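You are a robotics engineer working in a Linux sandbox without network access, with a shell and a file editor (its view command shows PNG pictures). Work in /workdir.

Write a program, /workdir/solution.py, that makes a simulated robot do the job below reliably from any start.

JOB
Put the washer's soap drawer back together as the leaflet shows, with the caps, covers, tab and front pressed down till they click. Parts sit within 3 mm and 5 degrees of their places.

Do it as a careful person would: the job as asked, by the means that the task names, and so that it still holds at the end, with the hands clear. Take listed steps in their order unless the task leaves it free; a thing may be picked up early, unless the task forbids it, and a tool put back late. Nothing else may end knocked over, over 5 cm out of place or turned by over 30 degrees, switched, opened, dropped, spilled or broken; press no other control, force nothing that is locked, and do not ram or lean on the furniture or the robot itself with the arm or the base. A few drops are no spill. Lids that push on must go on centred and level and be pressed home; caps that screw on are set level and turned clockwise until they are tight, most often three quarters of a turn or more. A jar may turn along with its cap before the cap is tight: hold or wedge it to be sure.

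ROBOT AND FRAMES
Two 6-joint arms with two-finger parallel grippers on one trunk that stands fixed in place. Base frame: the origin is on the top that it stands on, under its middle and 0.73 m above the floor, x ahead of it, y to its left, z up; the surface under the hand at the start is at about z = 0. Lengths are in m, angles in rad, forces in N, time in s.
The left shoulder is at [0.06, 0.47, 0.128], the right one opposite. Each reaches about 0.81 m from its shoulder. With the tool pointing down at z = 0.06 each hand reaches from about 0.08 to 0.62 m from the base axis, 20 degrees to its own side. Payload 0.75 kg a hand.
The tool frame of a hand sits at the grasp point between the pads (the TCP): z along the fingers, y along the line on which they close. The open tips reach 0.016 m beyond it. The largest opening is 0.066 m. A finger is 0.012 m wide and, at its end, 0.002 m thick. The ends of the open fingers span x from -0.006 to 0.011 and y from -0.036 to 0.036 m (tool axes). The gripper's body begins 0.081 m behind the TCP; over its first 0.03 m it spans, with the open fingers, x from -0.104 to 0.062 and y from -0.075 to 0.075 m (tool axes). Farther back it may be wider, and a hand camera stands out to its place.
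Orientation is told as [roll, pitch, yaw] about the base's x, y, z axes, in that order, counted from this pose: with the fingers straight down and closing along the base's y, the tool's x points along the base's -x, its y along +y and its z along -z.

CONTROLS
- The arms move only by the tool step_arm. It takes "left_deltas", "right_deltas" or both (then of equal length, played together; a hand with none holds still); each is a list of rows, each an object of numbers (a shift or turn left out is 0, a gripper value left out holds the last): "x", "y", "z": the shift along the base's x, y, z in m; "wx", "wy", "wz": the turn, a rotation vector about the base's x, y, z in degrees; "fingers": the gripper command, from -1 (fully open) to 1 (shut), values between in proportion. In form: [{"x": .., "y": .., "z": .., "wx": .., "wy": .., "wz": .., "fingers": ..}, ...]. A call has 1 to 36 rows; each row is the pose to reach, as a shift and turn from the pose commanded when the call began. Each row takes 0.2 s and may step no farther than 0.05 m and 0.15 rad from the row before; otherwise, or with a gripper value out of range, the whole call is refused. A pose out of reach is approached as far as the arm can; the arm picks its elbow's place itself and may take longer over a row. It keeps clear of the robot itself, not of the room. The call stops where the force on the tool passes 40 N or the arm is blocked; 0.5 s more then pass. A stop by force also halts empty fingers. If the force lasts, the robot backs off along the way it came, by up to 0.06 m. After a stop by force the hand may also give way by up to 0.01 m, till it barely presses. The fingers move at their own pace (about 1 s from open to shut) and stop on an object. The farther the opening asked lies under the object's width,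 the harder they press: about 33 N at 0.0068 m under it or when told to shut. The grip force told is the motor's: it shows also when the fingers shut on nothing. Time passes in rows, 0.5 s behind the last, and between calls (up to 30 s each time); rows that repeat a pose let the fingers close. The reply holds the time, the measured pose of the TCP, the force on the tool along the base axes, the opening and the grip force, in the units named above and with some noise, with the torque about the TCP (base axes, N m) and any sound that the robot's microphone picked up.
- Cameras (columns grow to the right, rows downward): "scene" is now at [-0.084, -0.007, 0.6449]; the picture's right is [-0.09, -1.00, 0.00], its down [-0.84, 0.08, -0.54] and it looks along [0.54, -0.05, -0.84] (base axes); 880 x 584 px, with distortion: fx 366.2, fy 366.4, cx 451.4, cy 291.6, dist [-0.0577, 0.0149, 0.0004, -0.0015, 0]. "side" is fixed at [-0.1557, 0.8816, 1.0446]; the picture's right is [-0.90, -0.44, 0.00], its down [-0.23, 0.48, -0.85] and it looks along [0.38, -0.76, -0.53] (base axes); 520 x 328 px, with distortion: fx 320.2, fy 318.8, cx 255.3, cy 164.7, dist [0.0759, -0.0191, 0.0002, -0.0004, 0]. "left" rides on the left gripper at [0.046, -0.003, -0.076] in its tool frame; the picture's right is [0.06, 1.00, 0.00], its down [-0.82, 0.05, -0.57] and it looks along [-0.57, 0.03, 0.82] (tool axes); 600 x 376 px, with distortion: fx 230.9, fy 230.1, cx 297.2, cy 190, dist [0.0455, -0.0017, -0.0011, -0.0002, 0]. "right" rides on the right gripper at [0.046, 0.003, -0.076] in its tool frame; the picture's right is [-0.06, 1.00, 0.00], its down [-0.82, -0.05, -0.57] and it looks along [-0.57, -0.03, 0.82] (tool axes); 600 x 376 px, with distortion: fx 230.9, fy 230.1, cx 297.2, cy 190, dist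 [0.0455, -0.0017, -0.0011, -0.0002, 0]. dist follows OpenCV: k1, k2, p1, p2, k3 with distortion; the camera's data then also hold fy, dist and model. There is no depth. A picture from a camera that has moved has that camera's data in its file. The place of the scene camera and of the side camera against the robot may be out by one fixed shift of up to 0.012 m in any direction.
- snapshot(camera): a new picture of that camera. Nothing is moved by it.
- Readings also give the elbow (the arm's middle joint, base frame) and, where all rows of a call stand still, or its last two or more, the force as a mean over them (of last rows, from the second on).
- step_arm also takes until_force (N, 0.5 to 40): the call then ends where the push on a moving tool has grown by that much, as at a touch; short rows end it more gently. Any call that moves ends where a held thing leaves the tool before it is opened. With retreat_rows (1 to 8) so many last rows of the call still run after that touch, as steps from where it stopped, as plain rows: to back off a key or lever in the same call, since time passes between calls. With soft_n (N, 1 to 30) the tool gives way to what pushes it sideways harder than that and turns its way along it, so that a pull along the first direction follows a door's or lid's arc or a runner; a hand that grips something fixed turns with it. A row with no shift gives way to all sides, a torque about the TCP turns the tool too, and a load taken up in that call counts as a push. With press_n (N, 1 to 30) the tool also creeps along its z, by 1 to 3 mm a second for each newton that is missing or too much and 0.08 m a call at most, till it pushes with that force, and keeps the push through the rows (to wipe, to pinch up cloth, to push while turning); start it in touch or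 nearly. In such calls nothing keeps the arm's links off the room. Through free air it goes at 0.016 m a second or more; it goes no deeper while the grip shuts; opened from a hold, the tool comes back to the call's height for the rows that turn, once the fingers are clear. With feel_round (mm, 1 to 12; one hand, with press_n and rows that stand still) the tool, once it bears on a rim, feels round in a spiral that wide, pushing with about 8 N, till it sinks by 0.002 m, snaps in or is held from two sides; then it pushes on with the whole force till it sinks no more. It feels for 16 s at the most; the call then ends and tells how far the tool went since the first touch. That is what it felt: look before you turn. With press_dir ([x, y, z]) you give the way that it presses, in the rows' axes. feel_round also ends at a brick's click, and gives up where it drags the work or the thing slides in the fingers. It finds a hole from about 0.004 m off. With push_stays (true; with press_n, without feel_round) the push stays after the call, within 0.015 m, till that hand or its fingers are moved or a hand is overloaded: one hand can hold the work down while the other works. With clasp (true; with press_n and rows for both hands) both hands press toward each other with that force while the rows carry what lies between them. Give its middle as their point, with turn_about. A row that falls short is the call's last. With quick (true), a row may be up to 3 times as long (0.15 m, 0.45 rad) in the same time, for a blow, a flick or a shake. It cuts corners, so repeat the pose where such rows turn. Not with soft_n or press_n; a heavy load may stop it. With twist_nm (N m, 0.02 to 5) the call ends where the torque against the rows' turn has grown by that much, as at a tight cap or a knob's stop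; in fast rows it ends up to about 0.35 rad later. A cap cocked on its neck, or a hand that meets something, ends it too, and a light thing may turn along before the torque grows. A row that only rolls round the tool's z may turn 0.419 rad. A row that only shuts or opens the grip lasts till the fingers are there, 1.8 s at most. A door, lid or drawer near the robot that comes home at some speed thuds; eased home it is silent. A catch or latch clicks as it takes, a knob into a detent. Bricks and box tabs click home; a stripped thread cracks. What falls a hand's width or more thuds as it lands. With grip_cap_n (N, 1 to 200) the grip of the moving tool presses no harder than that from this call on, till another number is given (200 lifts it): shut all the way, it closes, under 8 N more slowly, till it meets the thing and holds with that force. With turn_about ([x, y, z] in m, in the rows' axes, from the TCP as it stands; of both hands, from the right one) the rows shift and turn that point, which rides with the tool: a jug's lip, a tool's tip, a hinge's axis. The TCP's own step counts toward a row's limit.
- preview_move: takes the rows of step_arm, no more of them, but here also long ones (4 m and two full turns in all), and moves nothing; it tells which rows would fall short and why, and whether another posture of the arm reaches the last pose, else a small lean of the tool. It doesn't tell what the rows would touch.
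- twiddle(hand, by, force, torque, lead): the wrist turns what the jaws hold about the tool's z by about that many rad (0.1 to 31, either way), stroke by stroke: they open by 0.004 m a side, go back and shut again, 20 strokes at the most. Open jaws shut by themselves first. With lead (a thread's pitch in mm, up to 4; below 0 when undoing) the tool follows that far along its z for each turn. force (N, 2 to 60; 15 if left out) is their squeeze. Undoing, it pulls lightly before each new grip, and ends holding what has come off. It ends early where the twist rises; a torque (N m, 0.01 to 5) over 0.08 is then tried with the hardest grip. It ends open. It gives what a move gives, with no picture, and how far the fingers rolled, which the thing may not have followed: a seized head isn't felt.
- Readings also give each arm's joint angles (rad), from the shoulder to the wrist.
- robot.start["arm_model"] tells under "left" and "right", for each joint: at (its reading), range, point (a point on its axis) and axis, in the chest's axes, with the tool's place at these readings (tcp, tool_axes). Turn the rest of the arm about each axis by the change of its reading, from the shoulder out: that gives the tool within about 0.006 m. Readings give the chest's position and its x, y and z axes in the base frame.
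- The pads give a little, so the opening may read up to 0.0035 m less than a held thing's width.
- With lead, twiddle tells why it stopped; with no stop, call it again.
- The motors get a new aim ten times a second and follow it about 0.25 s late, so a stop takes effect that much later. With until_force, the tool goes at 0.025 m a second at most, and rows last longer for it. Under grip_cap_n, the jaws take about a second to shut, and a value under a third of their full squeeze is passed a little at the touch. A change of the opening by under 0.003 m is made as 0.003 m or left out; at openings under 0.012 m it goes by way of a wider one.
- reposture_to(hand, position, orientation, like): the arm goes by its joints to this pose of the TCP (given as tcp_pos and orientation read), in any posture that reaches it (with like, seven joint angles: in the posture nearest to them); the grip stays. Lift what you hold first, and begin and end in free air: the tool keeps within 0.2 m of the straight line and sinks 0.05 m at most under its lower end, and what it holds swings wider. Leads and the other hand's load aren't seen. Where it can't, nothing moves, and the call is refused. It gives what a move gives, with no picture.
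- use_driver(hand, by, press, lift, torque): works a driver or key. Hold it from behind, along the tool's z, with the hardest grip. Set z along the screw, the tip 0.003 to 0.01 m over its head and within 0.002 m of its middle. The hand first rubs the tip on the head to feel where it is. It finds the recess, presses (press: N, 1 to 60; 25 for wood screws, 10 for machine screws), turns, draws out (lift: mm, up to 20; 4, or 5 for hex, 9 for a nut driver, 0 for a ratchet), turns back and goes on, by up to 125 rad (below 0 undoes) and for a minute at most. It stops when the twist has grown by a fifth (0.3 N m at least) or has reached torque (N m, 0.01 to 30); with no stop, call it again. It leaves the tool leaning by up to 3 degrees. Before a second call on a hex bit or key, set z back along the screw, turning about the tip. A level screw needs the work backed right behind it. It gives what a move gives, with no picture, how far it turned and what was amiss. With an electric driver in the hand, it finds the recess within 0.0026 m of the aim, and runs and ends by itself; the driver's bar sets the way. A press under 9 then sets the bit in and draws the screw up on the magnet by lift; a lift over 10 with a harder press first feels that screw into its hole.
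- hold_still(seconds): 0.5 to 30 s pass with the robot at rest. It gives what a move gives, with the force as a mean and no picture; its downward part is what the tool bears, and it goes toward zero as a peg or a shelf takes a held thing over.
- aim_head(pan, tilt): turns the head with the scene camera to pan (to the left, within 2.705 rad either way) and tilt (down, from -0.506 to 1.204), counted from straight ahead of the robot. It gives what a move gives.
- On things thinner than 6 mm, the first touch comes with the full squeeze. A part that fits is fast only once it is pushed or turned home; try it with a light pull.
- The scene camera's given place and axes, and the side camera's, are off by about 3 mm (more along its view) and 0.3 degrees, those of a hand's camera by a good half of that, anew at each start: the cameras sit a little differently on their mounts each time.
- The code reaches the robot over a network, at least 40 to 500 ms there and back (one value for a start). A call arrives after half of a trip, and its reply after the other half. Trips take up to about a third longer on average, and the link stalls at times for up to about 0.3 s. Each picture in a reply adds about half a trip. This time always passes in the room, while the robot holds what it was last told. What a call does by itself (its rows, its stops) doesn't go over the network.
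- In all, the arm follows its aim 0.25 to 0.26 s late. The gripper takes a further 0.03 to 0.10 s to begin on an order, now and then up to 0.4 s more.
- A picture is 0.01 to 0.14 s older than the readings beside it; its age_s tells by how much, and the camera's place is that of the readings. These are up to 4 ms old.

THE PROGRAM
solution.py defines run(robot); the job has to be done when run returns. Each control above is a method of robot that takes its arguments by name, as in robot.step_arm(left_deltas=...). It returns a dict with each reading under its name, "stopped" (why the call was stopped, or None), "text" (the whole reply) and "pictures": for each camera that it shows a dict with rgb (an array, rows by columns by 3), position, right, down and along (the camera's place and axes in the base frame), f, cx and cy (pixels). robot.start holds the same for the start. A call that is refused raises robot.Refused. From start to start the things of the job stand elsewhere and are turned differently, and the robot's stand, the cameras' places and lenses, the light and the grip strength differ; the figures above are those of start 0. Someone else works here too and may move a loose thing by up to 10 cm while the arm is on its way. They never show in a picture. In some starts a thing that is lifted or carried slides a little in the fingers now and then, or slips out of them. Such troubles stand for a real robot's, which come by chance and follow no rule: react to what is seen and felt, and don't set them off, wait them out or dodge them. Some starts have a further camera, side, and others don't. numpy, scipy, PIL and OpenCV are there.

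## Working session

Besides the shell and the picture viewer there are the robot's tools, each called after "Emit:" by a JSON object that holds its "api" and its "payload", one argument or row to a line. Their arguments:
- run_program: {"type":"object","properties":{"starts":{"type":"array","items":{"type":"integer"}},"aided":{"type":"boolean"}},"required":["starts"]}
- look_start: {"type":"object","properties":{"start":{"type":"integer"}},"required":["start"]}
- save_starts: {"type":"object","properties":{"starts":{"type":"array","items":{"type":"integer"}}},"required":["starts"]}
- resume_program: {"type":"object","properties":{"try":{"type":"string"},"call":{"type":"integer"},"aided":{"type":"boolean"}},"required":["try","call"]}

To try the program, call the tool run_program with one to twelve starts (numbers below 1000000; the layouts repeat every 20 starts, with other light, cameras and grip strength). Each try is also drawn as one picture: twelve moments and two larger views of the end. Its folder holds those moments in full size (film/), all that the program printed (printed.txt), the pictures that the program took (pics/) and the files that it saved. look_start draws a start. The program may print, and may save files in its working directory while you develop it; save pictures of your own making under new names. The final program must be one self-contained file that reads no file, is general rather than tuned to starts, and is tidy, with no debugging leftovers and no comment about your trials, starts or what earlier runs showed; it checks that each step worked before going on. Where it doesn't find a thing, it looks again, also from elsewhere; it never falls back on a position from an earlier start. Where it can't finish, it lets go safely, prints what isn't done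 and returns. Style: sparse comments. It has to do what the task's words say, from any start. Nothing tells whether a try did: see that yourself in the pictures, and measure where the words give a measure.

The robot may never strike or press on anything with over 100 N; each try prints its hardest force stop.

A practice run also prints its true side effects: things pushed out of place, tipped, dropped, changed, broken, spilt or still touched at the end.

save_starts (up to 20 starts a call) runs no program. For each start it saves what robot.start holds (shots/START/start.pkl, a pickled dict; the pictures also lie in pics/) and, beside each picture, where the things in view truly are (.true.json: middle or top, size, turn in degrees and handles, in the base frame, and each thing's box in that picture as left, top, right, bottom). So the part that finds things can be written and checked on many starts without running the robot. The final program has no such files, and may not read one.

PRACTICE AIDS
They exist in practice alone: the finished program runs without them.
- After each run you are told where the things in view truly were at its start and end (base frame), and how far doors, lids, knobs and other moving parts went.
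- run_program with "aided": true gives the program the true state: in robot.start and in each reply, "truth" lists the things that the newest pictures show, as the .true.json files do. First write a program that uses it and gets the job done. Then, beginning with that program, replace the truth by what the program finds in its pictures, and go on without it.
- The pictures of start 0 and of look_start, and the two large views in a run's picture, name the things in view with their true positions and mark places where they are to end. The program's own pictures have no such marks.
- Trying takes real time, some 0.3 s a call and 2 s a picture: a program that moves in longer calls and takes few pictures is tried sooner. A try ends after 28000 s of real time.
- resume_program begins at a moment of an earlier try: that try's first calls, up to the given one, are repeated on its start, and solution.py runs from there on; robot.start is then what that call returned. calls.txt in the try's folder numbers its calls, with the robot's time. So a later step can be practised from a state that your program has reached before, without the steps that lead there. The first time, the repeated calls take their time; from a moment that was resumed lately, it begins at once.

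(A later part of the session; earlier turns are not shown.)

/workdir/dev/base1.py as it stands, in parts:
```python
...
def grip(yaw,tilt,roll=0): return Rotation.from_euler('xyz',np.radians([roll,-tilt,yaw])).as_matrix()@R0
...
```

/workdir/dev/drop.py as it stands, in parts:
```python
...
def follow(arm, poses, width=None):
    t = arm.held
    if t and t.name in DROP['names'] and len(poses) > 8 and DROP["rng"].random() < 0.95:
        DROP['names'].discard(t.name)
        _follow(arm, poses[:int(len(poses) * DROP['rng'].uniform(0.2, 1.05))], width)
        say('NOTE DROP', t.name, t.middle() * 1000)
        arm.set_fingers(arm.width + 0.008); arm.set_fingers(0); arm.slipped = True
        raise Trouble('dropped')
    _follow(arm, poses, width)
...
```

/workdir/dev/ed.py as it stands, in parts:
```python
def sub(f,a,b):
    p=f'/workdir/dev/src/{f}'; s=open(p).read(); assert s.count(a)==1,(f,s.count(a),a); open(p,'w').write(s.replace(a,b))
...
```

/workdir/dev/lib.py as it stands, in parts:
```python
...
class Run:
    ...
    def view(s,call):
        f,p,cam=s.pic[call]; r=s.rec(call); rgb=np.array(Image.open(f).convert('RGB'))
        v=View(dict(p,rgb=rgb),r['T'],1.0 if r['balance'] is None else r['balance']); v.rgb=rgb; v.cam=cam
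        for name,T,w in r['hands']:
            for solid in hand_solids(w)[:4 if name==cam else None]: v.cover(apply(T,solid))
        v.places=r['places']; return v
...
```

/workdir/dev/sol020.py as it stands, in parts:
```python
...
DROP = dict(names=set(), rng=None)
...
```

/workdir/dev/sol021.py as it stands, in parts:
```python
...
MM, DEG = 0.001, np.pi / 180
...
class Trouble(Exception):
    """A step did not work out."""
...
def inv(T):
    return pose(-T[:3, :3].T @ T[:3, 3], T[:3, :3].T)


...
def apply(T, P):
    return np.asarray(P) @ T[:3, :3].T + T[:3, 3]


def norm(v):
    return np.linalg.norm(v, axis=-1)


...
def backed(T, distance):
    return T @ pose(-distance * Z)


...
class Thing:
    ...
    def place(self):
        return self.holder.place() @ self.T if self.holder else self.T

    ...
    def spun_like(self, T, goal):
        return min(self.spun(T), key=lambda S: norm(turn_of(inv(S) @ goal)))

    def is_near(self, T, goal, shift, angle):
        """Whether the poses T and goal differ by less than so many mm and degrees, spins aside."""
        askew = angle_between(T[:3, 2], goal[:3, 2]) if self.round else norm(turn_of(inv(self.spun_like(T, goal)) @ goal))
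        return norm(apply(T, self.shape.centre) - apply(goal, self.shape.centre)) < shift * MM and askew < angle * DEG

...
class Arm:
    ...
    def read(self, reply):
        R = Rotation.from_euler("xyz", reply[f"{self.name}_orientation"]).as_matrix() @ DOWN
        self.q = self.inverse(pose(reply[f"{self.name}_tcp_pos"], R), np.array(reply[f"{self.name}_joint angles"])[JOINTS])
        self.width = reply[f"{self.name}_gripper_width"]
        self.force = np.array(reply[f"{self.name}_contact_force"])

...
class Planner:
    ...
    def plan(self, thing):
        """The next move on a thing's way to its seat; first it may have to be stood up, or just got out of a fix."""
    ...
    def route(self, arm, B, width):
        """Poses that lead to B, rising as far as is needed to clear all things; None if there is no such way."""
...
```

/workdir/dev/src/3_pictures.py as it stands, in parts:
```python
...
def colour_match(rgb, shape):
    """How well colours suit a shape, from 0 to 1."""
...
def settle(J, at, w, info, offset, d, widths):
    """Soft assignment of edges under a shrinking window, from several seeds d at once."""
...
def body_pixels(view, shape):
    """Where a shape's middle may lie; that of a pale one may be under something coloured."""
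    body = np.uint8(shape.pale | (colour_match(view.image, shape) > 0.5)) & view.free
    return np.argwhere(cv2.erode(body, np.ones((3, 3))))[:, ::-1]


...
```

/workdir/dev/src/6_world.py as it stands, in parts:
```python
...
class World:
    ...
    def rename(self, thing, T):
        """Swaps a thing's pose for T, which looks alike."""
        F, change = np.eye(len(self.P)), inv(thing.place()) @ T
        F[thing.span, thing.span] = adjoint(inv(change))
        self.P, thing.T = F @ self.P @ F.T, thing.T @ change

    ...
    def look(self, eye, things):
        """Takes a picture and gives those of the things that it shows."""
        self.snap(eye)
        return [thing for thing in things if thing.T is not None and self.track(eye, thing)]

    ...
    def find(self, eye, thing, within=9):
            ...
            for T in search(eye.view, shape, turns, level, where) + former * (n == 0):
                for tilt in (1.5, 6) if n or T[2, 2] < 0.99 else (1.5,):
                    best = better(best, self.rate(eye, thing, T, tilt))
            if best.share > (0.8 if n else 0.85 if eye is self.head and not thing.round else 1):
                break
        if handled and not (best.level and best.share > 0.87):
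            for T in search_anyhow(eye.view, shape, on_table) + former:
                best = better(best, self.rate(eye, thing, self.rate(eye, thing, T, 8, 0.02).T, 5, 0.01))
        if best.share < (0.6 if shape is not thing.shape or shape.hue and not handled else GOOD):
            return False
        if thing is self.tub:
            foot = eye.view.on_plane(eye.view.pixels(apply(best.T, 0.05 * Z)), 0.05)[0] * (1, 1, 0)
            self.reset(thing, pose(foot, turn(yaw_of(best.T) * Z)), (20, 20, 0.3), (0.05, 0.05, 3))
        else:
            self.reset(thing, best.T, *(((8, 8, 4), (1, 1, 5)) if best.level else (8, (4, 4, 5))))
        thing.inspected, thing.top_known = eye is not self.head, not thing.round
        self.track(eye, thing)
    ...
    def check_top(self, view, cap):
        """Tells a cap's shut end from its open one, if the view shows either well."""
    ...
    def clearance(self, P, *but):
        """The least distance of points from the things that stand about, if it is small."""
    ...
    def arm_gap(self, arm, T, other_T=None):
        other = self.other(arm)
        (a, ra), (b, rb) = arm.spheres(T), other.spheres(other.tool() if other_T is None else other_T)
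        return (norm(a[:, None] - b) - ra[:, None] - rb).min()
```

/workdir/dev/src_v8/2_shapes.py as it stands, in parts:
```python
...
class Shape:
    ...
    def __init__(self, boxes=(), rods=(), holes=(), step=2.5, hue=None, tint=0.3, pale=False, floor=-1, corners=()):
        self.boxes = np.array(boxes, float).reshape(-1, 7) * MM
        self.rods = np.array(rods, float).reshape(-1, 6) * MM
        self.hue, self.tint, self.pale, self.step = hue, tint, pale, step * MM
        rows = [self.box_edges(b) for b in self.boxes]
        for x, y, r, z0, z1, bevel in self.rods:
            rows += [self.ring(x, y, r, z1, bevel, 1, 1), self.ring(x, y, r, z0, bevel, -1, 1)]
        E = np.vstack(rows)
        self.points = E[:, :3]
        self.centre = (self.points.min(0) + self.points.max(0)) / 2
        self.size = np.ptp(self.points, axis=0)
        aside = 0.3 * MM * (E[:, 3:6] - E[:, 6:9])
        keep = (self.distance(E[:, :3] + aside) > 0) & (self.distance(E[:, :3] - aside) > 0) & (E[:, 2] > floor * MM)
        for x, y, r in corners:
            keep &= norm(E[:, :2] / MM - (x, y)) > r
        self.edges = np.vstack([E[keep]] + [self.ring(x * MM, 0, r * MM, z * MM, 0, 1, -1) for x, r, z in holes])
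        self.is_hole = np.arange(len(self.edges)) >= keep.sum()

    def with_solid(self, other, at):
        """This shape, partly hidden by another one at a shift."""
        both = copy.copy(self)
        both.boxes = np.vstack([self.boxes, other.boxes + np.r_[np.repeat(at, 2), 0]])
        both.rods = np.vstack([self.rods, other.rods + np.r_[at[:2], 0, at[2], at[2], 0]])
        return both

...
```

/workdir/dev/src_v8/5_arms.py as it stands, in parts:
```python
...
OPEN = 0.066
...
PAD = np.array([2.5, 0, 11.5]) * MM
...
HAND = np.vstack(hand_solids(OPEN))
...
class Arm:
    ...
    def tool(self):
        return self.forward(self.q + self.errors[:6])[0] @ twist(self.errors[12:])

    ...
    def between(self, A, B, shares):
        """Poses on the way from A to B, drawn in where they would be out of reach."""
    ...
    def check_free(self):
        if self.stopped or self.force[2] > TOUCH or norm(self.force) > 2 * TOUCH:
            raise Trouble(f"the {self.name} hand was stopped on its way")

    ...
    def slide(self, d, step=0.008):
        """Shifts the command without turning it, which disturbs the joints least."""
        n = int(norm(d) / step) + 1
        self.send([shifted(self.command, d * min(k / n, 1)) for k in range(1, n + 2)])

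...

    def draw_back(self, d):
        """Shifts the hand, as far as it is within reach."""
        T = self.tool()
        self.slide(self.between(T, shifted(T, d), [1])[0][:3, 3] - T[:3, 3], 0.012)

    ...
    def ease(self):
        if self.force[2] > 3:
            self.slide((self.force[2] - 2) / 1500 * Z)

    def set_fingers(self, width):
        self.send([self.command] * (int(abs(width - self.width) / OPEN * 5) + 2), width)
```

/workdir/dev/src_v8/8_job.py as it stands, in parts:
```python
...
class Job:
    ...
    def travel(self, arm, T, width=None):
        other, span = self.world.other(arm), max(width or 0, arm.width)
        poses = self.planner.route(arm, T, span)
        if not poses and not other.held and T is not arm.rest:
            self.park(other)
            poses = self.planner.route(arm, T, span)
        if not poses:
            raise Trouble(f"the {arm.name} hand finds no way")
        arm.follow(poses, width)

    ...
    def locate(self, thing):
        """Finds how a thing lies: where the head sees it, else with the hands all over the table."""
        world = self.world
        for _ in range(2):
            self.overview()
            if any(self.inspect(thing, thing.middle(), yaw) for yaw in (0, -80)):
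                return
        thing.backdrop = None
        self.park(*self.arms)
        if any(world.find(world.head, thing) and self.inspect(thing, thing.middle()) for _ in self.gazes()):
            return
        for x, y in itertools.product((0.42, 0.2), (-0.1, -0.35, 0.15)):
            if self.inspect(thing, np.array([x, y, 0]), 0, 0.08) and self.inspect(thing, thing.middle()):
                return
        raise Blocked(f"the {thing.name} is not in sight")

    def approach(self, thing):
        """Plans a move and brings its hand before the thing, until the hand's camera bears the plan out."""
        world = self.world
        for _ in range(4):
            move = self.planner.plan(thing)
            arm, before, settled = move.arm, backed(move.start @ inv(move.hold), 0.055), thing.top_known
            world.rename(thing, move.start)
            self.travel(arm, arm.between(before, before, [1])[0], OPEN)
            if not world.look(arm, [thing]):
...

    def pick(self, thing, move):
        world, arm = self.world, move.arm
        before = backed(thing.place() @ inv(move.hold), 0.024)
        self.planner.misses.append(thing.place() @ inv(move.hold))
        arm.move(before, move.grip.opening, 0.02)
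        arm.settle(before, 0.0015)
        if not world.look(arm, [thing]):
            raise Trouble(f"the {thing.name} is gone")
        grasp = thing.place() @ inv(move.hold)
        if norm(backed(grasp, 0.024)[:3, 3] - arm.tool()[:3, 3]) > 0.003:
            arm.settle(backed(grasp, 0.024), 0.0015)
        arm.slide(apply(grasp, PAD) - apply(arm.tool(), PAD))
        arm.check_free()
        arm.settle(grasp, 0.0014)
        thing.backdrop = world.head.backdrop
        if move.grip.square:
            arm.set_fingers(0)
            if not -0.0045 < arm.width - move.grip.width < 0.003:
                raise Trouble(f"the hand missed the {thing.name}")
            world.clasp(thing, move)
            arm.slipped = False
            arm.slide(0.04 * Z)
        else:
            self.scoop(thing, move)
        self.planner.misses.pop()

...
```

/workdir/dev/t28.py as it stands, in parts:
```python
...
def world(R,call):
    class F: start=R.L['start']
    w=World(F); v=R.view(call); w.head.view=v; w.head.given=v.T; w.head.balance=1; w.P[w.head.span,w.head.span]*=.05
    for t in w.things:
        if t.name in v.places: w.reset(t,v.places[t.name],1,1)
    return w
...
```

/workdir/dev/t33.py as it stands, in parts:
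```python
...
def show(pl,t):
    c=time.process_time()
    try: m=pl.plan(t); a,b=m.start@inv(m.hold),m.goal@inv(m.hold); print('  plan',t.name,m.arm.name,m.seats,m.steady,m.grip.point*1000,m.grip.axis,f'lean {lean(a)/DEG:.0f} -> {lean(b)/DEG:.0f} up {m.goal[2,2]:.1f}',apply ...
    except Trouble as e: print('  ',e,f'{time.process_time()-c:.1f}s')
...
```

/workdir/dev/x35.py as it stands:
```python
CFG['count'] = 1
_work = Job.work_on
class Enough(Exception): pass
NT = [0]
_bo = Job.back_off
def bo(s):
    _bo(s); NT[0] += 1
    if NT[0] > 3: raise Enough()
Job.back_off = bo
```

Emit:
{"api": "resume_program", "payload": {
  "try": "runs/023_start102",
  "call": 430,
  "aided": true
}}

```text
start 102: the program ran to its end; ended at 1229 s after 97 calls; force stops 1, the hardest at 43 N; side effects: none; picture: runs/026_start102/film.png
truly, at the start (base frame, m): soap drawer tub middle [0.375, -0.065, 0.029], turned -90.0 degrees; flow gate middle [0.393, -0.38, 0.044], turned -90.0 degrees; flow gate middle [0.346, -0.38, 0.044], turned -90.0 degrees; liquid soap cup middle [0.325, -0.265, 0.045], turned -90.0 degrees; long siphon cap middle [0.292, 0.245, 0.029], turned -90.0 degrees; bleach cover middle [0.405, 0.233, 0.021], turned -90.0 degrees; long siphon cap middle [0.292, 0.185, 0.029], turned -90.0 degrees; softener cover middle [0.405, 0.137, 0.021], turned -90.0 degrees; short siphon cap middle [0.292, 0.125, 0.026], turned -90.0 degrees; release tab middle [0.288, -0.38, 0.024], turned -90.0 degrees; drawer front panel middle [0.454, -0.325, 0.049], turned -90.0 degrees; small drying mat middle [0.37, 0.185, 0.004], turned -90.0 degrees; ribbed drying mat middle [0.37, -0.325, 0.012], turned -90.0 degrees; soap drawer leaflet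 middle [0.619, -0.005, 0.133], turned -94.0 degrees
truly, at the end (base frame, m): soap drawer tub middle [0.375, -0.068, 0.029], turned -90.0 degrees; flow gate middle [0.196, -0.018, 0.005], turned -178.0 degrees; flow gate middle [0.455, -0.129, 0.04], turned -90.0 degrees; liquid soap cup middle [0.316, -0.264, 0.045], turned -92.0 degrees; long siphon cap middle [0.346, -0.068, 0.027], turned -117.0 degrees; bleach cover middle [0.323, -0.068, 0.064], turned -90.0 degrees; softener cover middle [0.337, -0.129, 0.064], turned -90.0 degrees; short siphon cap middle [0.292, 0.125, 0.026], turned -90.0 degrees; release tab middle [0.275, -0.378, 0.024], turned -92.0 degrees; drawer front panel middle [0.442, -0.327, 0.049], turned -92.0 degrees; small drying mat middle [0.37, 0.185, 0.004], turned -90.0 degrees; ribbed drying mat middle [0.358, -0.325, 0.012], turned -92.0 degrees; tin middle [0.27, -0.095, -0.279], turned -90.0 degrees; soap drawer leaflet middle [0.619, -0.005, 0.133], turned -94.0 degrees
n main
    job.work_on(thing, lambda: thing.home)
    ~~~~~~~~~~~^^^^^^^^^^^^^^^^^^^^^^^^^^^
  File "solution.py", line 1774, in work_on
    self.back_off()
    ~~~~~~~~~~~~~^^
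  File "solution.py", line 1948, in bo
    if NT[0] > 3: raise Enough()
                  ^^^^^^^^^^^^^^
<run_path>.Enough
```

```bash
cd /workdir && cat /tmp/t38h.txt; echo; awk '/INSPECT left gate/{f=1} f' runs/026_start102/debug.txt | grep -v "track scene" | cut -c1-210 | head -120
```

```text
0 [('front panel', 'e78 tilt 48/90')]; 1 []; 2 []; 3 []; 4 []; 5 [('leaflet', 'NONE')]; 6 []; 7 [('leaflet', 'NONE')]; 8 [('leaflet', 'NONE')]; 9 [('leaflet', 'NONE')]; 10 []; 11 []; 12 []; 13 []; 14 [('leaflet', 'NONE')]; 15 []; 
[20 1024s] INSPECT left gate
[21 1028s]     move right 10 miss [ 0.   2.5 -0.8] 0.4deg F [0.2 0.3 1.3] w 66.0 tcp [ 393.7 -300.7   98. ]
[22 1028s]   track right tub FAIL 0/0.00/0 0/0.00/0  [377.4 -64.2  29. ] err [ 2.4  3.8 -0. ]
[22 1028s]   find FAILED right left gate 124/0.47/0/1.0 124/0.42/0/1.0 112/0.23/0/0.4 114/0.24/0/0.4 cpu 19
[22 1028s] INSPECT left gate
[23 1036s]     move right 19 miss [-0.3 -0.7 -2.4] 0.7deg F [-1.8 -0.7 -0.5] w 66.0 tcp [ 414.3 -323.3  127.8]
[24 1036s]   track right tub ok 756/0.88/188 757/0.89/189  [376.8 -65.5  28.9] err [ 1.8  2.5 -0.1]
[24 1036s]   track right left gate ok 126/0.91/27 126/0.91/27  at [ 404.7 -300.2   33.8] up 0.00 yaw -4 err [ 3.7  3.8 -2.2]
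[24 1036s]   find ok right left gate 90/0.92/16/0.0 89/0.93/14/0.0 93/0.84/11/0.0 94/0.84/9/0.0 cpu 21
[24 1036s] PLAN left gate right rescue  cost 2 pick yaw 86 lean 2; goal yaw 86 lean 2 cpu 22
[25 1041s]     move right 7 miss [ 1.3 -1.2  2. ] 0.6deg F [-0.2  0.2  1.1] w 66.0 tcp [ 404.9 -326.2  105.4]
[26 1041s]   track right left gate ok 124/0.91/26 124/0.91/26  at [ 404.4 -300.4   34.4] up 0.00 yaw -4 err [ 3.4  3.6 -1.6]
[26 1041s] PICK left gate
[27 1044s]   ROBOT ['stopped in row 4 (right hand): the force on the tool passed its limit at 43 N (the readings are from after the stop); the commanded pose is now the measured one']
[27 1044s] TROUBLE the right hand was stopped on its way
[28 1045s]     fingers right 30 -> 29.2
[29 1047s]     slide right [-3.9 -2.8 49.8] F [ 0.  -0.2 -1.7] w 29.6 tcp [ 414.6 -329.1  146.7]
[29 1047s] OVERVIEW
[30 1052s]     move right 17 miss [4.9 0.  5.4] 1.1deg F [ 1.6 -0.3  0.5] w 29.6 tcp [ 334.9 -470.   195.4]
[31 1052s]   find ok scene left gate 60/0.91/8/0.0 58/0.94/7/0.0 44/0.38/0/1.0 50/0.37/0/1.0 cpu 23
[31 1052s] INSPECT left gate
[32 1056s]     move right 9 miss [6.8 2.8 5.1] 0.9deg F [ 0.2 -0.6  1.2] w 65.6 tcp [ 405.9 -302.   118.4]
[33 1056s]   track right tub FAIL 70/0.90/15 71/0.92/16  [376.6 -65.5  28.9] err [ 1.6  2.5 -0.1]
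[33 1056s]   track right left gate ok 120/0.97/27 120/0.97/27  at [ 404.8 -302.7   34.3] up 0.00 yaw -4 err [ 3.8  1.3 -1.7]
[33 1056s]   find ok right left gate 106/0.96/19/0.0 106/0.95/19/0.0 105/0.94/18/0.0 106/0.96/15/0.0 cpu 24
[33 1056s] PLAN left gate right rescue  cost 2 pick yaw -94 lean 2; goal yaw 86 lean 2 cpu 25
[34 1064s]     move right 20 miss [5.1 0.3 6.9] 0.5deg F [ 0.1 -0.8  1.4] w 65.6 tcp [ 407.8 -331.9  110.6]
[35 1064s]   track right left gate ok 96/0.80/20 97/0.82/21  at [ 403.  -302.1   35.2] up 0.00 yaw -4 err [ 2.   1.9 -0.8]
[35 1064s] PICK left gate
[36 1066s]     move right 4 miss [4.3 1.9 3.4] 0.6deg F [-0.2 -0.7  0.5] w 24.1 tcp [ 405.2 -328.8   77.1]
[37 1069s]     settle right 1 miss [-0.4 -0.9 -0.3] 0.3deg F [-0.2 -0.1  0.5] w 24.1 tcp [ 400.6 -331.6   73.4]
[38 1069s]   track right left gate ok 91/0.94/20 92/0.96/21  at [ 403.  -302.2   35.1] up 0.00 yaw -4 err [ 2.   1.8 -0.9]
[39 1071s]     slide right [  1.2   1.9 -23.3] F [ 0.3 -0.7  1.3] w 24.1 tcp [ 400.4 -328.1   51.7]
[40 1074s]     settle right 1 miss [ 0.4 -1.  -0.5] 0.3deg F [ 0.4 -0.4  1.3] w 24.1 tcp [ 401.4 -331.1   49.1]
[41 1075s]     fingers right 0 -> 10.9
[42 1078s]     slide right [ 0.  0. 40.] F [ 1.1 -0.8 -1.5] w 10.9 at [ 399.  -302.5   64.7] up 0.02 yaw -6
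[43 1078s]   track right left gate ok 71/0.80/13 71/0.80/13  at [ 398.1 -302.6   64.1] up 0.02 yaw -6 err [ 1.1  1.4 -1.9]
[43 1078s] PLAN left gate right rescue held cost 2 pick yaw -94 lean 2; goal yaw 86 lean 2 cpu 26
[43 1078s] SET_DOWN left gate
[45 1089s]     move right 42 miss [1.3 1.3 2.4] 1.4deg F [0.1 0.1 1. ] w 10.9 at [171.8 -13.5  60.6] up 0.04 yaw 174
[46 1089s]   track right left gate ok 71/0.96/14 71/0.96/14  at [171.8 -12.8  59.9] up 0.04 yaw 174 err [0.8 4.2 0.9]
[47 1091s]     move right 3 miss [1.  3.7 1.7] 1.0deg F [-0.2  0.   1. ] w 10.9 at [171.2 -11.1  40. ] up 0.03 yaw 174
[48 1093s]     slide right [-0. -0. -5.] F [-0.6 -0.3  1.5] w 10.9 at [170.8 -11.5  34.9] up 0.03 yaw 174
[49 1094s]     slide right [-0. -0. -5.] F [-0.2  0.   1. ] w 10.9 at [170.6 -12.3  30.4] up 0.03 yaw 174
[50 1096s]     slide right [-0. -0. -5.] F [ 0.  -1.1  4.5] w 10.9 at [170.6 -11.6  29. ] up 0.04 yaw 174
[51 1097s]     slide right [0.  0.  1.7] F [0.6 1.3 4.8] w 10.9 tcp [172.1  17.4  43.8]
[52 1099s]     fingers right 23 -> 22.8
[53 1101s]     slide right [-1.7 -0.1 45. ] F [ 0.2 -0.4 -1.6] w 22.8 tcp [171.4  12.8  69.3]
[53 1101s] OVERVIEW
[54 1106s]     move right 20 miss [1.4 2.2 3.8] 0.7deg F [-1.8  0.  -1.2] w 22.8 tcp [ 331.4 -467.8  193.8]
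[55 1106s]   find ok scene left gate 82/1.00/17/0.0 79/0.98/12/0.0 76/0.58/1/1.0 78/0.58/1/1.0 cpu 27
[55 1106s] INSPECT left gate
[56 1112s]     move right 19 miss [2.5 3.2 2.4] 1.0deg F [-0.2  0.5  1.2] w 66.0 tcp [168.5 -13.3 109.1]
[57 1112s]   track right tub ok 1145/0.77/253 1142/0.77/254  [375.  -65.9  28.9] err [ 0.   2.1 -0.1]
[57 1112s]   track right left gate ok 121/0.99/27 121/0.99/27  at [171.7 -13.1  28. ] up 0.00 yaw 176 err [0.7 2.9 0. ]
[57 1112s]   find ok right left gate 113/0.99/24/0.0 109/0.99/23/0.0 111/0.99/22/0.0 112/0.99/20/0.0 cpu 28
[57 1112s] PLAN left gate left seat  cost 32 pick yaw -94 lean 58; goal yaw 90 lean 32 cpu 28
[58 1122s]     move left 32 miss [ 3.1 -5.7 -1.7] 0.4deg F [ 0.1 -0.8  2.2] w 65.6 tcp [180.5  60.8  64. ]
[59 1122s]   track left left gate ok 98/0.95/23 98/0.99/25  at [173.3 -13.5  26.3] up 0.00 yaw 175 err [ 2.3  2.5 -1.7]
[59 1122s] PICK left gate
[60 1124s]     move left 3 miss [ 2.9 -2.9 -2.7] 0.3deg F [-0.2  1.8  1.5] w 24.1 tcp [180.5  37.1  44.6]
[62 1129s]     settle left 2 miss [-0.1 -0.7 -0.7] 0.3deg F [-0.3  1.3  1.4] w 24.1 tcp [177.4  39.3  46.6]
[63 1129s]   track left left gate ok 100/0.90/23 57/0.95/15  at [173.5 -13.8  26.2] up 0.00 yaw 175 err [ 2.5  2.2 -1.8]
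[64 1131s]     slide left [ -1.3 -21.  -11.2] F [ 0.6 25.2  5.9] w 24.5 tcp [188.9  25.6  35.6]
[64 1131s] TROUBLE the left hand was stopped on its way
[65 1132s]     fingers left 30 -> 30.3
[66 1134s]     slide left [ 2.1 42.5 26.3] F [-0.4 -2.3 -0.8] w 30.3 tcp [174.7  57.1  56.2]
[66 1134s] OVERVIEW
[67 1142s]     move left 32 miss [-0.4 -1.2 -0.6] 0.3deg F [-2.4  0.5 -1.3] w 30.3 tcp [329.6 468.8 189.4]
[68 1147s]     move right 19 miss [-1.1  3.3  2.5] 0.5deg F [-2.2  0.7 -0.9] w 66.0 tcp [ 328.9 -466.7  192.5]
[69 1147s]   find ok scene left gate 91/0.93/12/0.1 92/0.93/10/0.1 93/0.94/10/0.1 90/0.90/9/0.1 cpu 30
[69 1147s] INSPECT left gate
[70 1154s]     move right 19 miss [ 3.6  0.7 -1.3] 0.9deg F [-0.2  0.4  1.1] w 66.0 tcp [193.6 -19.1  85.9]
[71 1154s]   track right tub ok 938/0.82/221 937/0.82/221  [375.5 -66.7  28.9] err [ 0.5  1.3 -0.1]
[71 1154s]   track right left gate ok 130/1.00/30 130/1.00/30  at [197.4 -16.5   4.6] up 0.07 yaw 92 err [ 1.4  1.5 -0.4]
[71 1154s]   find ok right left gate 126/0.96/24/0.1 125/0.97/24/0.1 125/0.97/22/0.1 130/0.96/20/0.1 cpu 32
[71 1154s] PLAN left gate left seat  cost 32 pick yaw -88 lean 54; goal yaw -180 lean 32 cpu 32
[72 1161s]     move right 19 miss [0.4 1.6 0.7] 0.6deg F [-1.8 -0.2 -0.5] w 66.0 tcp [ 330.4 -468.4  190.7]
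[73 1168s]     move left 31 miss [ 1.2 -3.5  0.7] 0.2deg F [-0.1 -0.7  1.4] w 66.0 tcp [195.6  61.6  50.2]
[74 1168s]   track left left gate ok 124/0.86/23 124/0.83/24  at [198.6 -16.6   3.6] up 0.08 yaw 92 err [ 2.6  1.4 -1.4]
[74 1168s] PICK left gate
[75 1171s]     move left 3 miss [ 1.3 -2.5 -1.9] 0.4deg F [-0.6  2.2  2. ] w 36.0 tcp [197.8  37.2  28.7]
[78 1178s]     settle left 3 miss [0.8 0.1 1.3] 0.2deg F [-0.7  2.7  1.4] w 36.0 tcp [197.4  39.9  31.8]
[79 1178s]   track left left gate ok 91/0.78/14 93/0.77/15  at [198.7 -16.7   3.8] up 0.08 yaw 92 err [ 2.7  1.3 -1.2]
[80 1181s]     slide left [ -0.2 -20.1 -14.9] F [-1.5  8.1  6.2] w 36.0 tcp [198.8  20.9  18.2]
[81 1183s] TROUBLE the left hand was stopped on its way
[82 1184s]     fingers left 42 -> 41.8
[83 1186s]     slide left [-1.9 40.5 29.3] F [ 0.7 -1.3 -1.8] w 42.2 tcp [189.2  55.7  40.3]
[83 1186s] OVERVIEW
[84 1194s]     move left 30 miss [-2.4 -4.  -0.3] 0.5deg F [-2.   0.5 -1.2] w 42.2 tcp [327.6 466.  189.7]
[85 1194s]   find ok scene left gate 90/0.91/11/0.1 90/0.93/10/0.1 80/0.45/0/1.0 77/0.39/0/1.0 cpu 33
[85 1194s] INSPECT left gate
[86 1200s]     move right 20 miss [ 1.6 -0.9 -1.1] 1.1deg F [ 0.5 -0.2  2.3] w 66.0 tcp [195.1 -20.9  79.6]
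[87 1200s]   track right tub ok 880/0.83/207 880/0.83/208  [376.1 -67.   28.9] err [ 1.1  1.  -0.1]
[87 1200s]   track right left gate ok 122/1.00/30 122/1.00/30  at [198.1 -16.7   4.6] up 0.07 yaw 91 err [ 2.1  1.3 -0.4]
[87 1200s]   find ok right left gate 114/0.96/23/0.1 117/0.96/23/0.1 118/0.95/21/0.1 118/0.95/21/0.1 cpu 35
[87 1200s] PLAN left gate left seat  cost 32 pick yaw -88 lean 54; goal yaw -180 lean 32 cpu 35
[88 1208s]     move right 19 miss [-0.9  2.8  0.5] 1.0deg F [-2.   0.  -1.2] w 66.0 tcp [ 329.1 -467.2  190.5]
[89 1215s]     move left 31 miss [ 0.6 -2.2 -0.5] 0.2deg F [-0.7 -0.5  2.3] w 66.0 tcp [195.5  62.7  49. ]
[90 1215s]   track left left gate ok 124/0.89/23 124/0.90/24  at [198.8 -16.7   4.1] up 0.08 yaw 91 err [ 2.8  1.3 -0.9]
[90 1215s] PICK left gate
[91 1217s]     move left 3 miss [ 1.5 -0.9  0.1] 0.1deg F [-0.6  2.   0.7] w 36.0 tcp [198.3  38.8  31.1]
[92 1220s]     settle left 1 miss [ 0.6  0.1 -0.9] 0.2deg F [-0.4  2.1  1.4] w 36.0 tcp [197.4  39.8  30.2]
[93 1220s]   track left left gate ok 85/0.81/13 86/0.82/14  at [198.8 -16.6   3.9] up 0.08 yaw 92 err [ 2.8  1.4 -1.1]
[94 1222s]     slide left [ -0.1 -20.6 -13.2] F [-1.2  8.3  7.5] w 36.0 tcp [199.6  21.   18.5]
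[95 1225s] TROUBLE the left hand was stopped on its way
[96 1226s]     fingers left 42 -> 42.2
[97 1228s]     slide left [-1.9 40.3 29.5] F [ 0.2 -1.9 -2.4] w 42.2 tcp [189.2  54.4  38.2]
[97 1228s] Traceback (most recent call last):
  File "solution.py", line 1768, in work_on
    self.pick(thing, self.approach(thing))
    ~~~~~~~~~^^^^^^^^^^^^^^^^^^^^^^^^^^^^^
  File "solution.py", line 1858, in g
    r = f(*a, **k)
  File "solution.py", line 1585, in pick
    arm.settle(grasp, 0.0014)
    ~~~~~~~~~~^^^^^^^^^^^^^^^
  File "solution.py", line 1858, in g
    r = f(*a, **k)
  File "solution.py", line 917, in settle
```

```bash
cd /workdir
cat > dev/t54.py <<'E'
import pickle,glob,numpy as np,os,re
np.set_printoptions(precision=3,suppress=True)
n=0
for d in sorted(glob.glob('/workdir/runs/0[12][0-9]_start*')):
    if not os.path.exists(d+'/log.pkl') or int(os.path.basename(d)[:3])<13: continue
    try: L=pickle.load(open(d+'/log.pkl','rb'))
    except Exception: continue
    txt=open(d+'/debug.txt').read(); C=L['calls']; n+=len(re.findall(r'\] PICK',txt))
    drops=[int(c) for c in re.findall(r'\[(\d+) \d+s\] NOTE DROP',txt)]
    for i,(nm,kw,r) in enumerate(C):
        if 'left the tool' in r['text'] and not any(0<=i+1-c<=3 for c in drops):
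            side='left' if 'left_deltas' in kw else 'right'
            j=max(k for k in range(i) if C[k][0]=='step_arm' and C[k][1].get(side+'_deltas',[{}])[-1].get('fingers',0)>0.99)
            picks=[(int(c),t) for c,t in re.findall(r'\[(\d+) \d+s\] PICK (.*)',txt) if int(c)<=i]
            print(os.path.basename(d),i+1,picks[-1][1],'calls after grip',i-j,f'dt {r["t"]-C[j][2]["t"]:.1f}',np.array(r[side+'_tcp_pos'])-C[j][2][side+'_tcp_pos'])
print(n,'picks')
E
OMP_NUM_THREADS=1 python3 dev/t54.py
```

```text
013_start2 633 front panel calls after grip 20 dt 85.4 [ 0.004 -0.006 -0.003]
013_start2 703 front panel calls after grip 43 dt 245.3 [ 0.006  0.033 -0.005]
014_start26 239 bleach cover calls after grip 3 dt 7.0 [-0.241 -0.253  0.019]
014_start29 212 bleach cover calls after grip 3 dt 6.7 [-0.238 -0.248  0.019]
015_start36 1314 front panel calls after grip 3 dt 3.8 [-0.005 -0.001  0.085]
015_start38 467 release tab calls after grip 3 dt 4.0 [-0.007 -0.005  0.105]
016_start41 68 right gate calls after grip 3 dt 4.8 [ 0.003 -0.006  0.133]
016_start45 29 liquid cup calls after grip 1 dt 1.8 [-0.003 -0.003  0.031]
017_start1000 59 bleach cap calls after grip 3 dt 4.9 [ 0.086 -0.03   0.086]
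017_start1000 156 softener cap calls after grip 1 dt 2.1 [-0.003  0.003  0.031]
017_start1000 296 bleach cover calls after grip 3 dt 5.0 [-0.052 -0.053  0.072]
017_start1008 115 softener cap calls after grip 3 dt 5.0 [ 0.033 -0.02   0.084]
017_start1014 32 bleach cap calls after grip 3 dt 6.6 [-0.117 -0.245  0.052]
017_start1014 214 softener cover calls after grip 3 dt 5.1 [ 0.032 -0.023  0.083]
018_start1031 575 right gate calls after grip 1 dt 2.0 [-0.001 -0.007  0.026]
022_start1090 211 bleach cover calls after grip 3 dt 7.1 [-0.243 -0.257  0.019]
022_start1090 495 front panel calls after grip 1 dt 2.0 [-0.002 -0.002  0.033]
022_start1093 56 bleach cap calls after grip 3 dt 5.0 [ 0.146 -0.043  0.083]
022_start1099 305 right gate calls after grip 1 dt 2.1 [-0.005 -0.002  0.029]
1092 picks
```

```bash
cd /workdir && python3 - <<'E'
exec(open('dev/ed.py').read())
sub('3_pictures.py','''    """Where a shape's middle may lie; that of a pale one may be under something coloured."""
    body = np.uint8(shape.pale | (colour_match(view.image, shape) > 0.5)) & view.free
''','''    """Where a shape's middle may show."""
    body = np.uint8(shape.covered | (colour_match(view.image, shape) > 0.5)) & view.free
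''')
sub('2_shapes.py','''        self.hue, self.tint, self.pale, self.step = hue, tint, pale, step * MM
''','''        self.hue, self.tint, self.pale, self.step, self.covered = hue, tint, pale, step * MM, False
''')
sub('2_shapes.py','''        both = copy.copy(self)
''','''        both = copy.copy(self)
        both.covered = True
''')
sub('6_world.py','0.6 if shape is not thing.shape or shape.hue and not handled','0.6 if shape.covered or shape.hue and not handled')
sub('8_job.py','''        other, span = self.world.other(arm), max(width or 0, arm.width)
        poses = self.planner.route(arm, T, span)
        if not poses and not other.held and T is not arm.rest:
''','''        """Takes a hand to T, and first the other one away if it is in the way or near there."""
        other, span = self.world.other(arm), max(width or 0, arm.width)
        poses = self.planner.route(arm, T, span)
        if (not poses or self.world.arm_gap(arm, T) < 0.07) and not other.held and T is not arm.rest:
''')
span('8_job.py','''        world = self.world
        for _ in range(4):
            move = self.planner.plan(thing)''','    def pick(self','''        world = self.world
        for _ in range(4):
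            move = self.planner.plan(thing)
            arm, grasp, settled = move.arm, move.start @ inv(move.hold), thing.top_known
            world.rename(thing, move.start)
            self.planner.misses.append(grasp)
            cramped = any(world.clearance(apply(backed(grasp, back), HAND)) < 0.004 for back in (0.024, 0.04, 0.055))
            if cramped:
                arm.set_fingers(move.grip.opening)
            before = backed(grasp, 0.055)
            self.travel(arm, arm.between(before, before, [1])[0], None if cramped else OPEN)
            if not world.look(arm, [thing]):
                break
            self.planner.misses.pop()
            if not settled:
                world.check_top(arm.view, thing)
            if thing.is_near(thing.place(), move.start, 12, 10) and settled == thing.top_known:
                world.rename(thing, thing.spun_like(thing.place(), move.start))
                return move
        raise Trouble(f"the {thing.name} is not where it was seen")

''')
sub('8_job.py','''        arm.slide(apply(grasp, PAD) - apply(arm.tool(), PAD))
        arm.check_free()
        arm.settle(grasp, 0.0014)
''','''        arm.close_in(grasp)
''')
sub('5_arms.py','''    def draw_back(self, d):
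''','''    def close_in(self, T):
        """Brings the pads the last bit to T, or nearly if the fingertips meet the table."""
        try:
            self.slide(apply(T, PAD) - apply(self.tool(), PAD))
            self.check_free()
            self.settle(T, 0.0014)
        except Trouble:
            if self.stopped or norm(apply(T, PAD) - apply(self.tool(), PAD)) > 0.004:
                raise
            self.ease()

    def draw_back(self, d):
''')
E
sed -i 's/uniform(0.2, 1.05)/uniform(*DROP.get("span", (0.2, 1.05)))/' dev/drop.py
sed -i 's/NT\[0\] > 3/NT[0] > 8/' dev/x35.py; dev/build.sh x_resume.py x35.py; (OMP_NUM_THREADS=1 timeout 900 python3 dev/t38.py src head > /tmp/t38h.txt 2>&1 &) ; sleep 1
```

```text
1965 ../solution.py
```

Emit:
{"api": "resume_program", "payload": {
  "try": "runs/023_start102",
  "call": 430,
  "aided": true
}}

```text
start 102: the program ran to its end; ended at 1253 s after 119 calls; force stops 0; side effects: none; picture: runs/027_start102/film.png
truly, at the start (base frame, m): soap drawer tub middle [0.375, -0.065, 0.029], turned -90.0 degrees; flow gate middle [0.393, -0.38, 0.044], turned -90.0 degrees; flow gate middle [0.346, -0.38, 0.044], turned -90.0 degrees; liquid soap cup middle [0.325, -0.265, 0.045], turned -90.0 degrees; long siphon cap middle [0.292, 0.245, 0.029], turned -90.0 degrees; bleach cover middle [0.405, 0.233, 0.021], turned -90.0 degrees; long siphon cap middle [0.292, 0.185, 0.029], turned -90.0 degrees; softener cover middle [0.405, 0.137, 0.021], turned -90.0 degrees; short siphon cap middle [0.292, 0.125, 0.026], turned -90.0 degrees; release tab middle [0.288, -0.38, 0.024], turned -90.0 degrees; drawer front panel middle [0.454, -0.325, 0.049], turned -90.0 degrees; small drying mat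 middle [0.37, 0.185, 0.004], turned -90.0 degrees; ribbed drying mat middle [0.37, -0.325, 0.012], turned -90.0 degrees; soap drawer leaflet middle [0.619, -0.005, 0.133], turned -94.0 degrees
truly, at the end (base frame, m): soap drawer tub middle [0.375, -0.07, 0.029], turned -91.0 degrees; flow gate middle [0.433, -0.011, 0.04], turned 89.0 degrees; flow gate middle [0.455, -0.132, 0.04], turned -91.0 degrees; liquid soap cup middle [0.316, -0.264, 0.045], turned -92.0 degrees; long siphon cap middle [0.346, -0.07, 0.027], turned -117.0 degrees; bleach cover middle [0.323, -0.07, 0.064], turned -90.0 degrees; softener cover middle [0.337, -0.13, 0.064], turned -90.0 degrees; short siphon cap middle [0.292, 0.125, 0.026], turned -90.0 degrees; release tab middle [0.275, -0.378, 0.024], turned -92.0 degrees; drawer front panel middle [0.442, -0.327, 0.049], turned -92.0 degrees; ribbed drying mat middle [0.358, -0.325, 0.012], turned -92.0 degrees; small drying mat middle [0.37, 0.185, 0.004], turned -90.0 degrees
```

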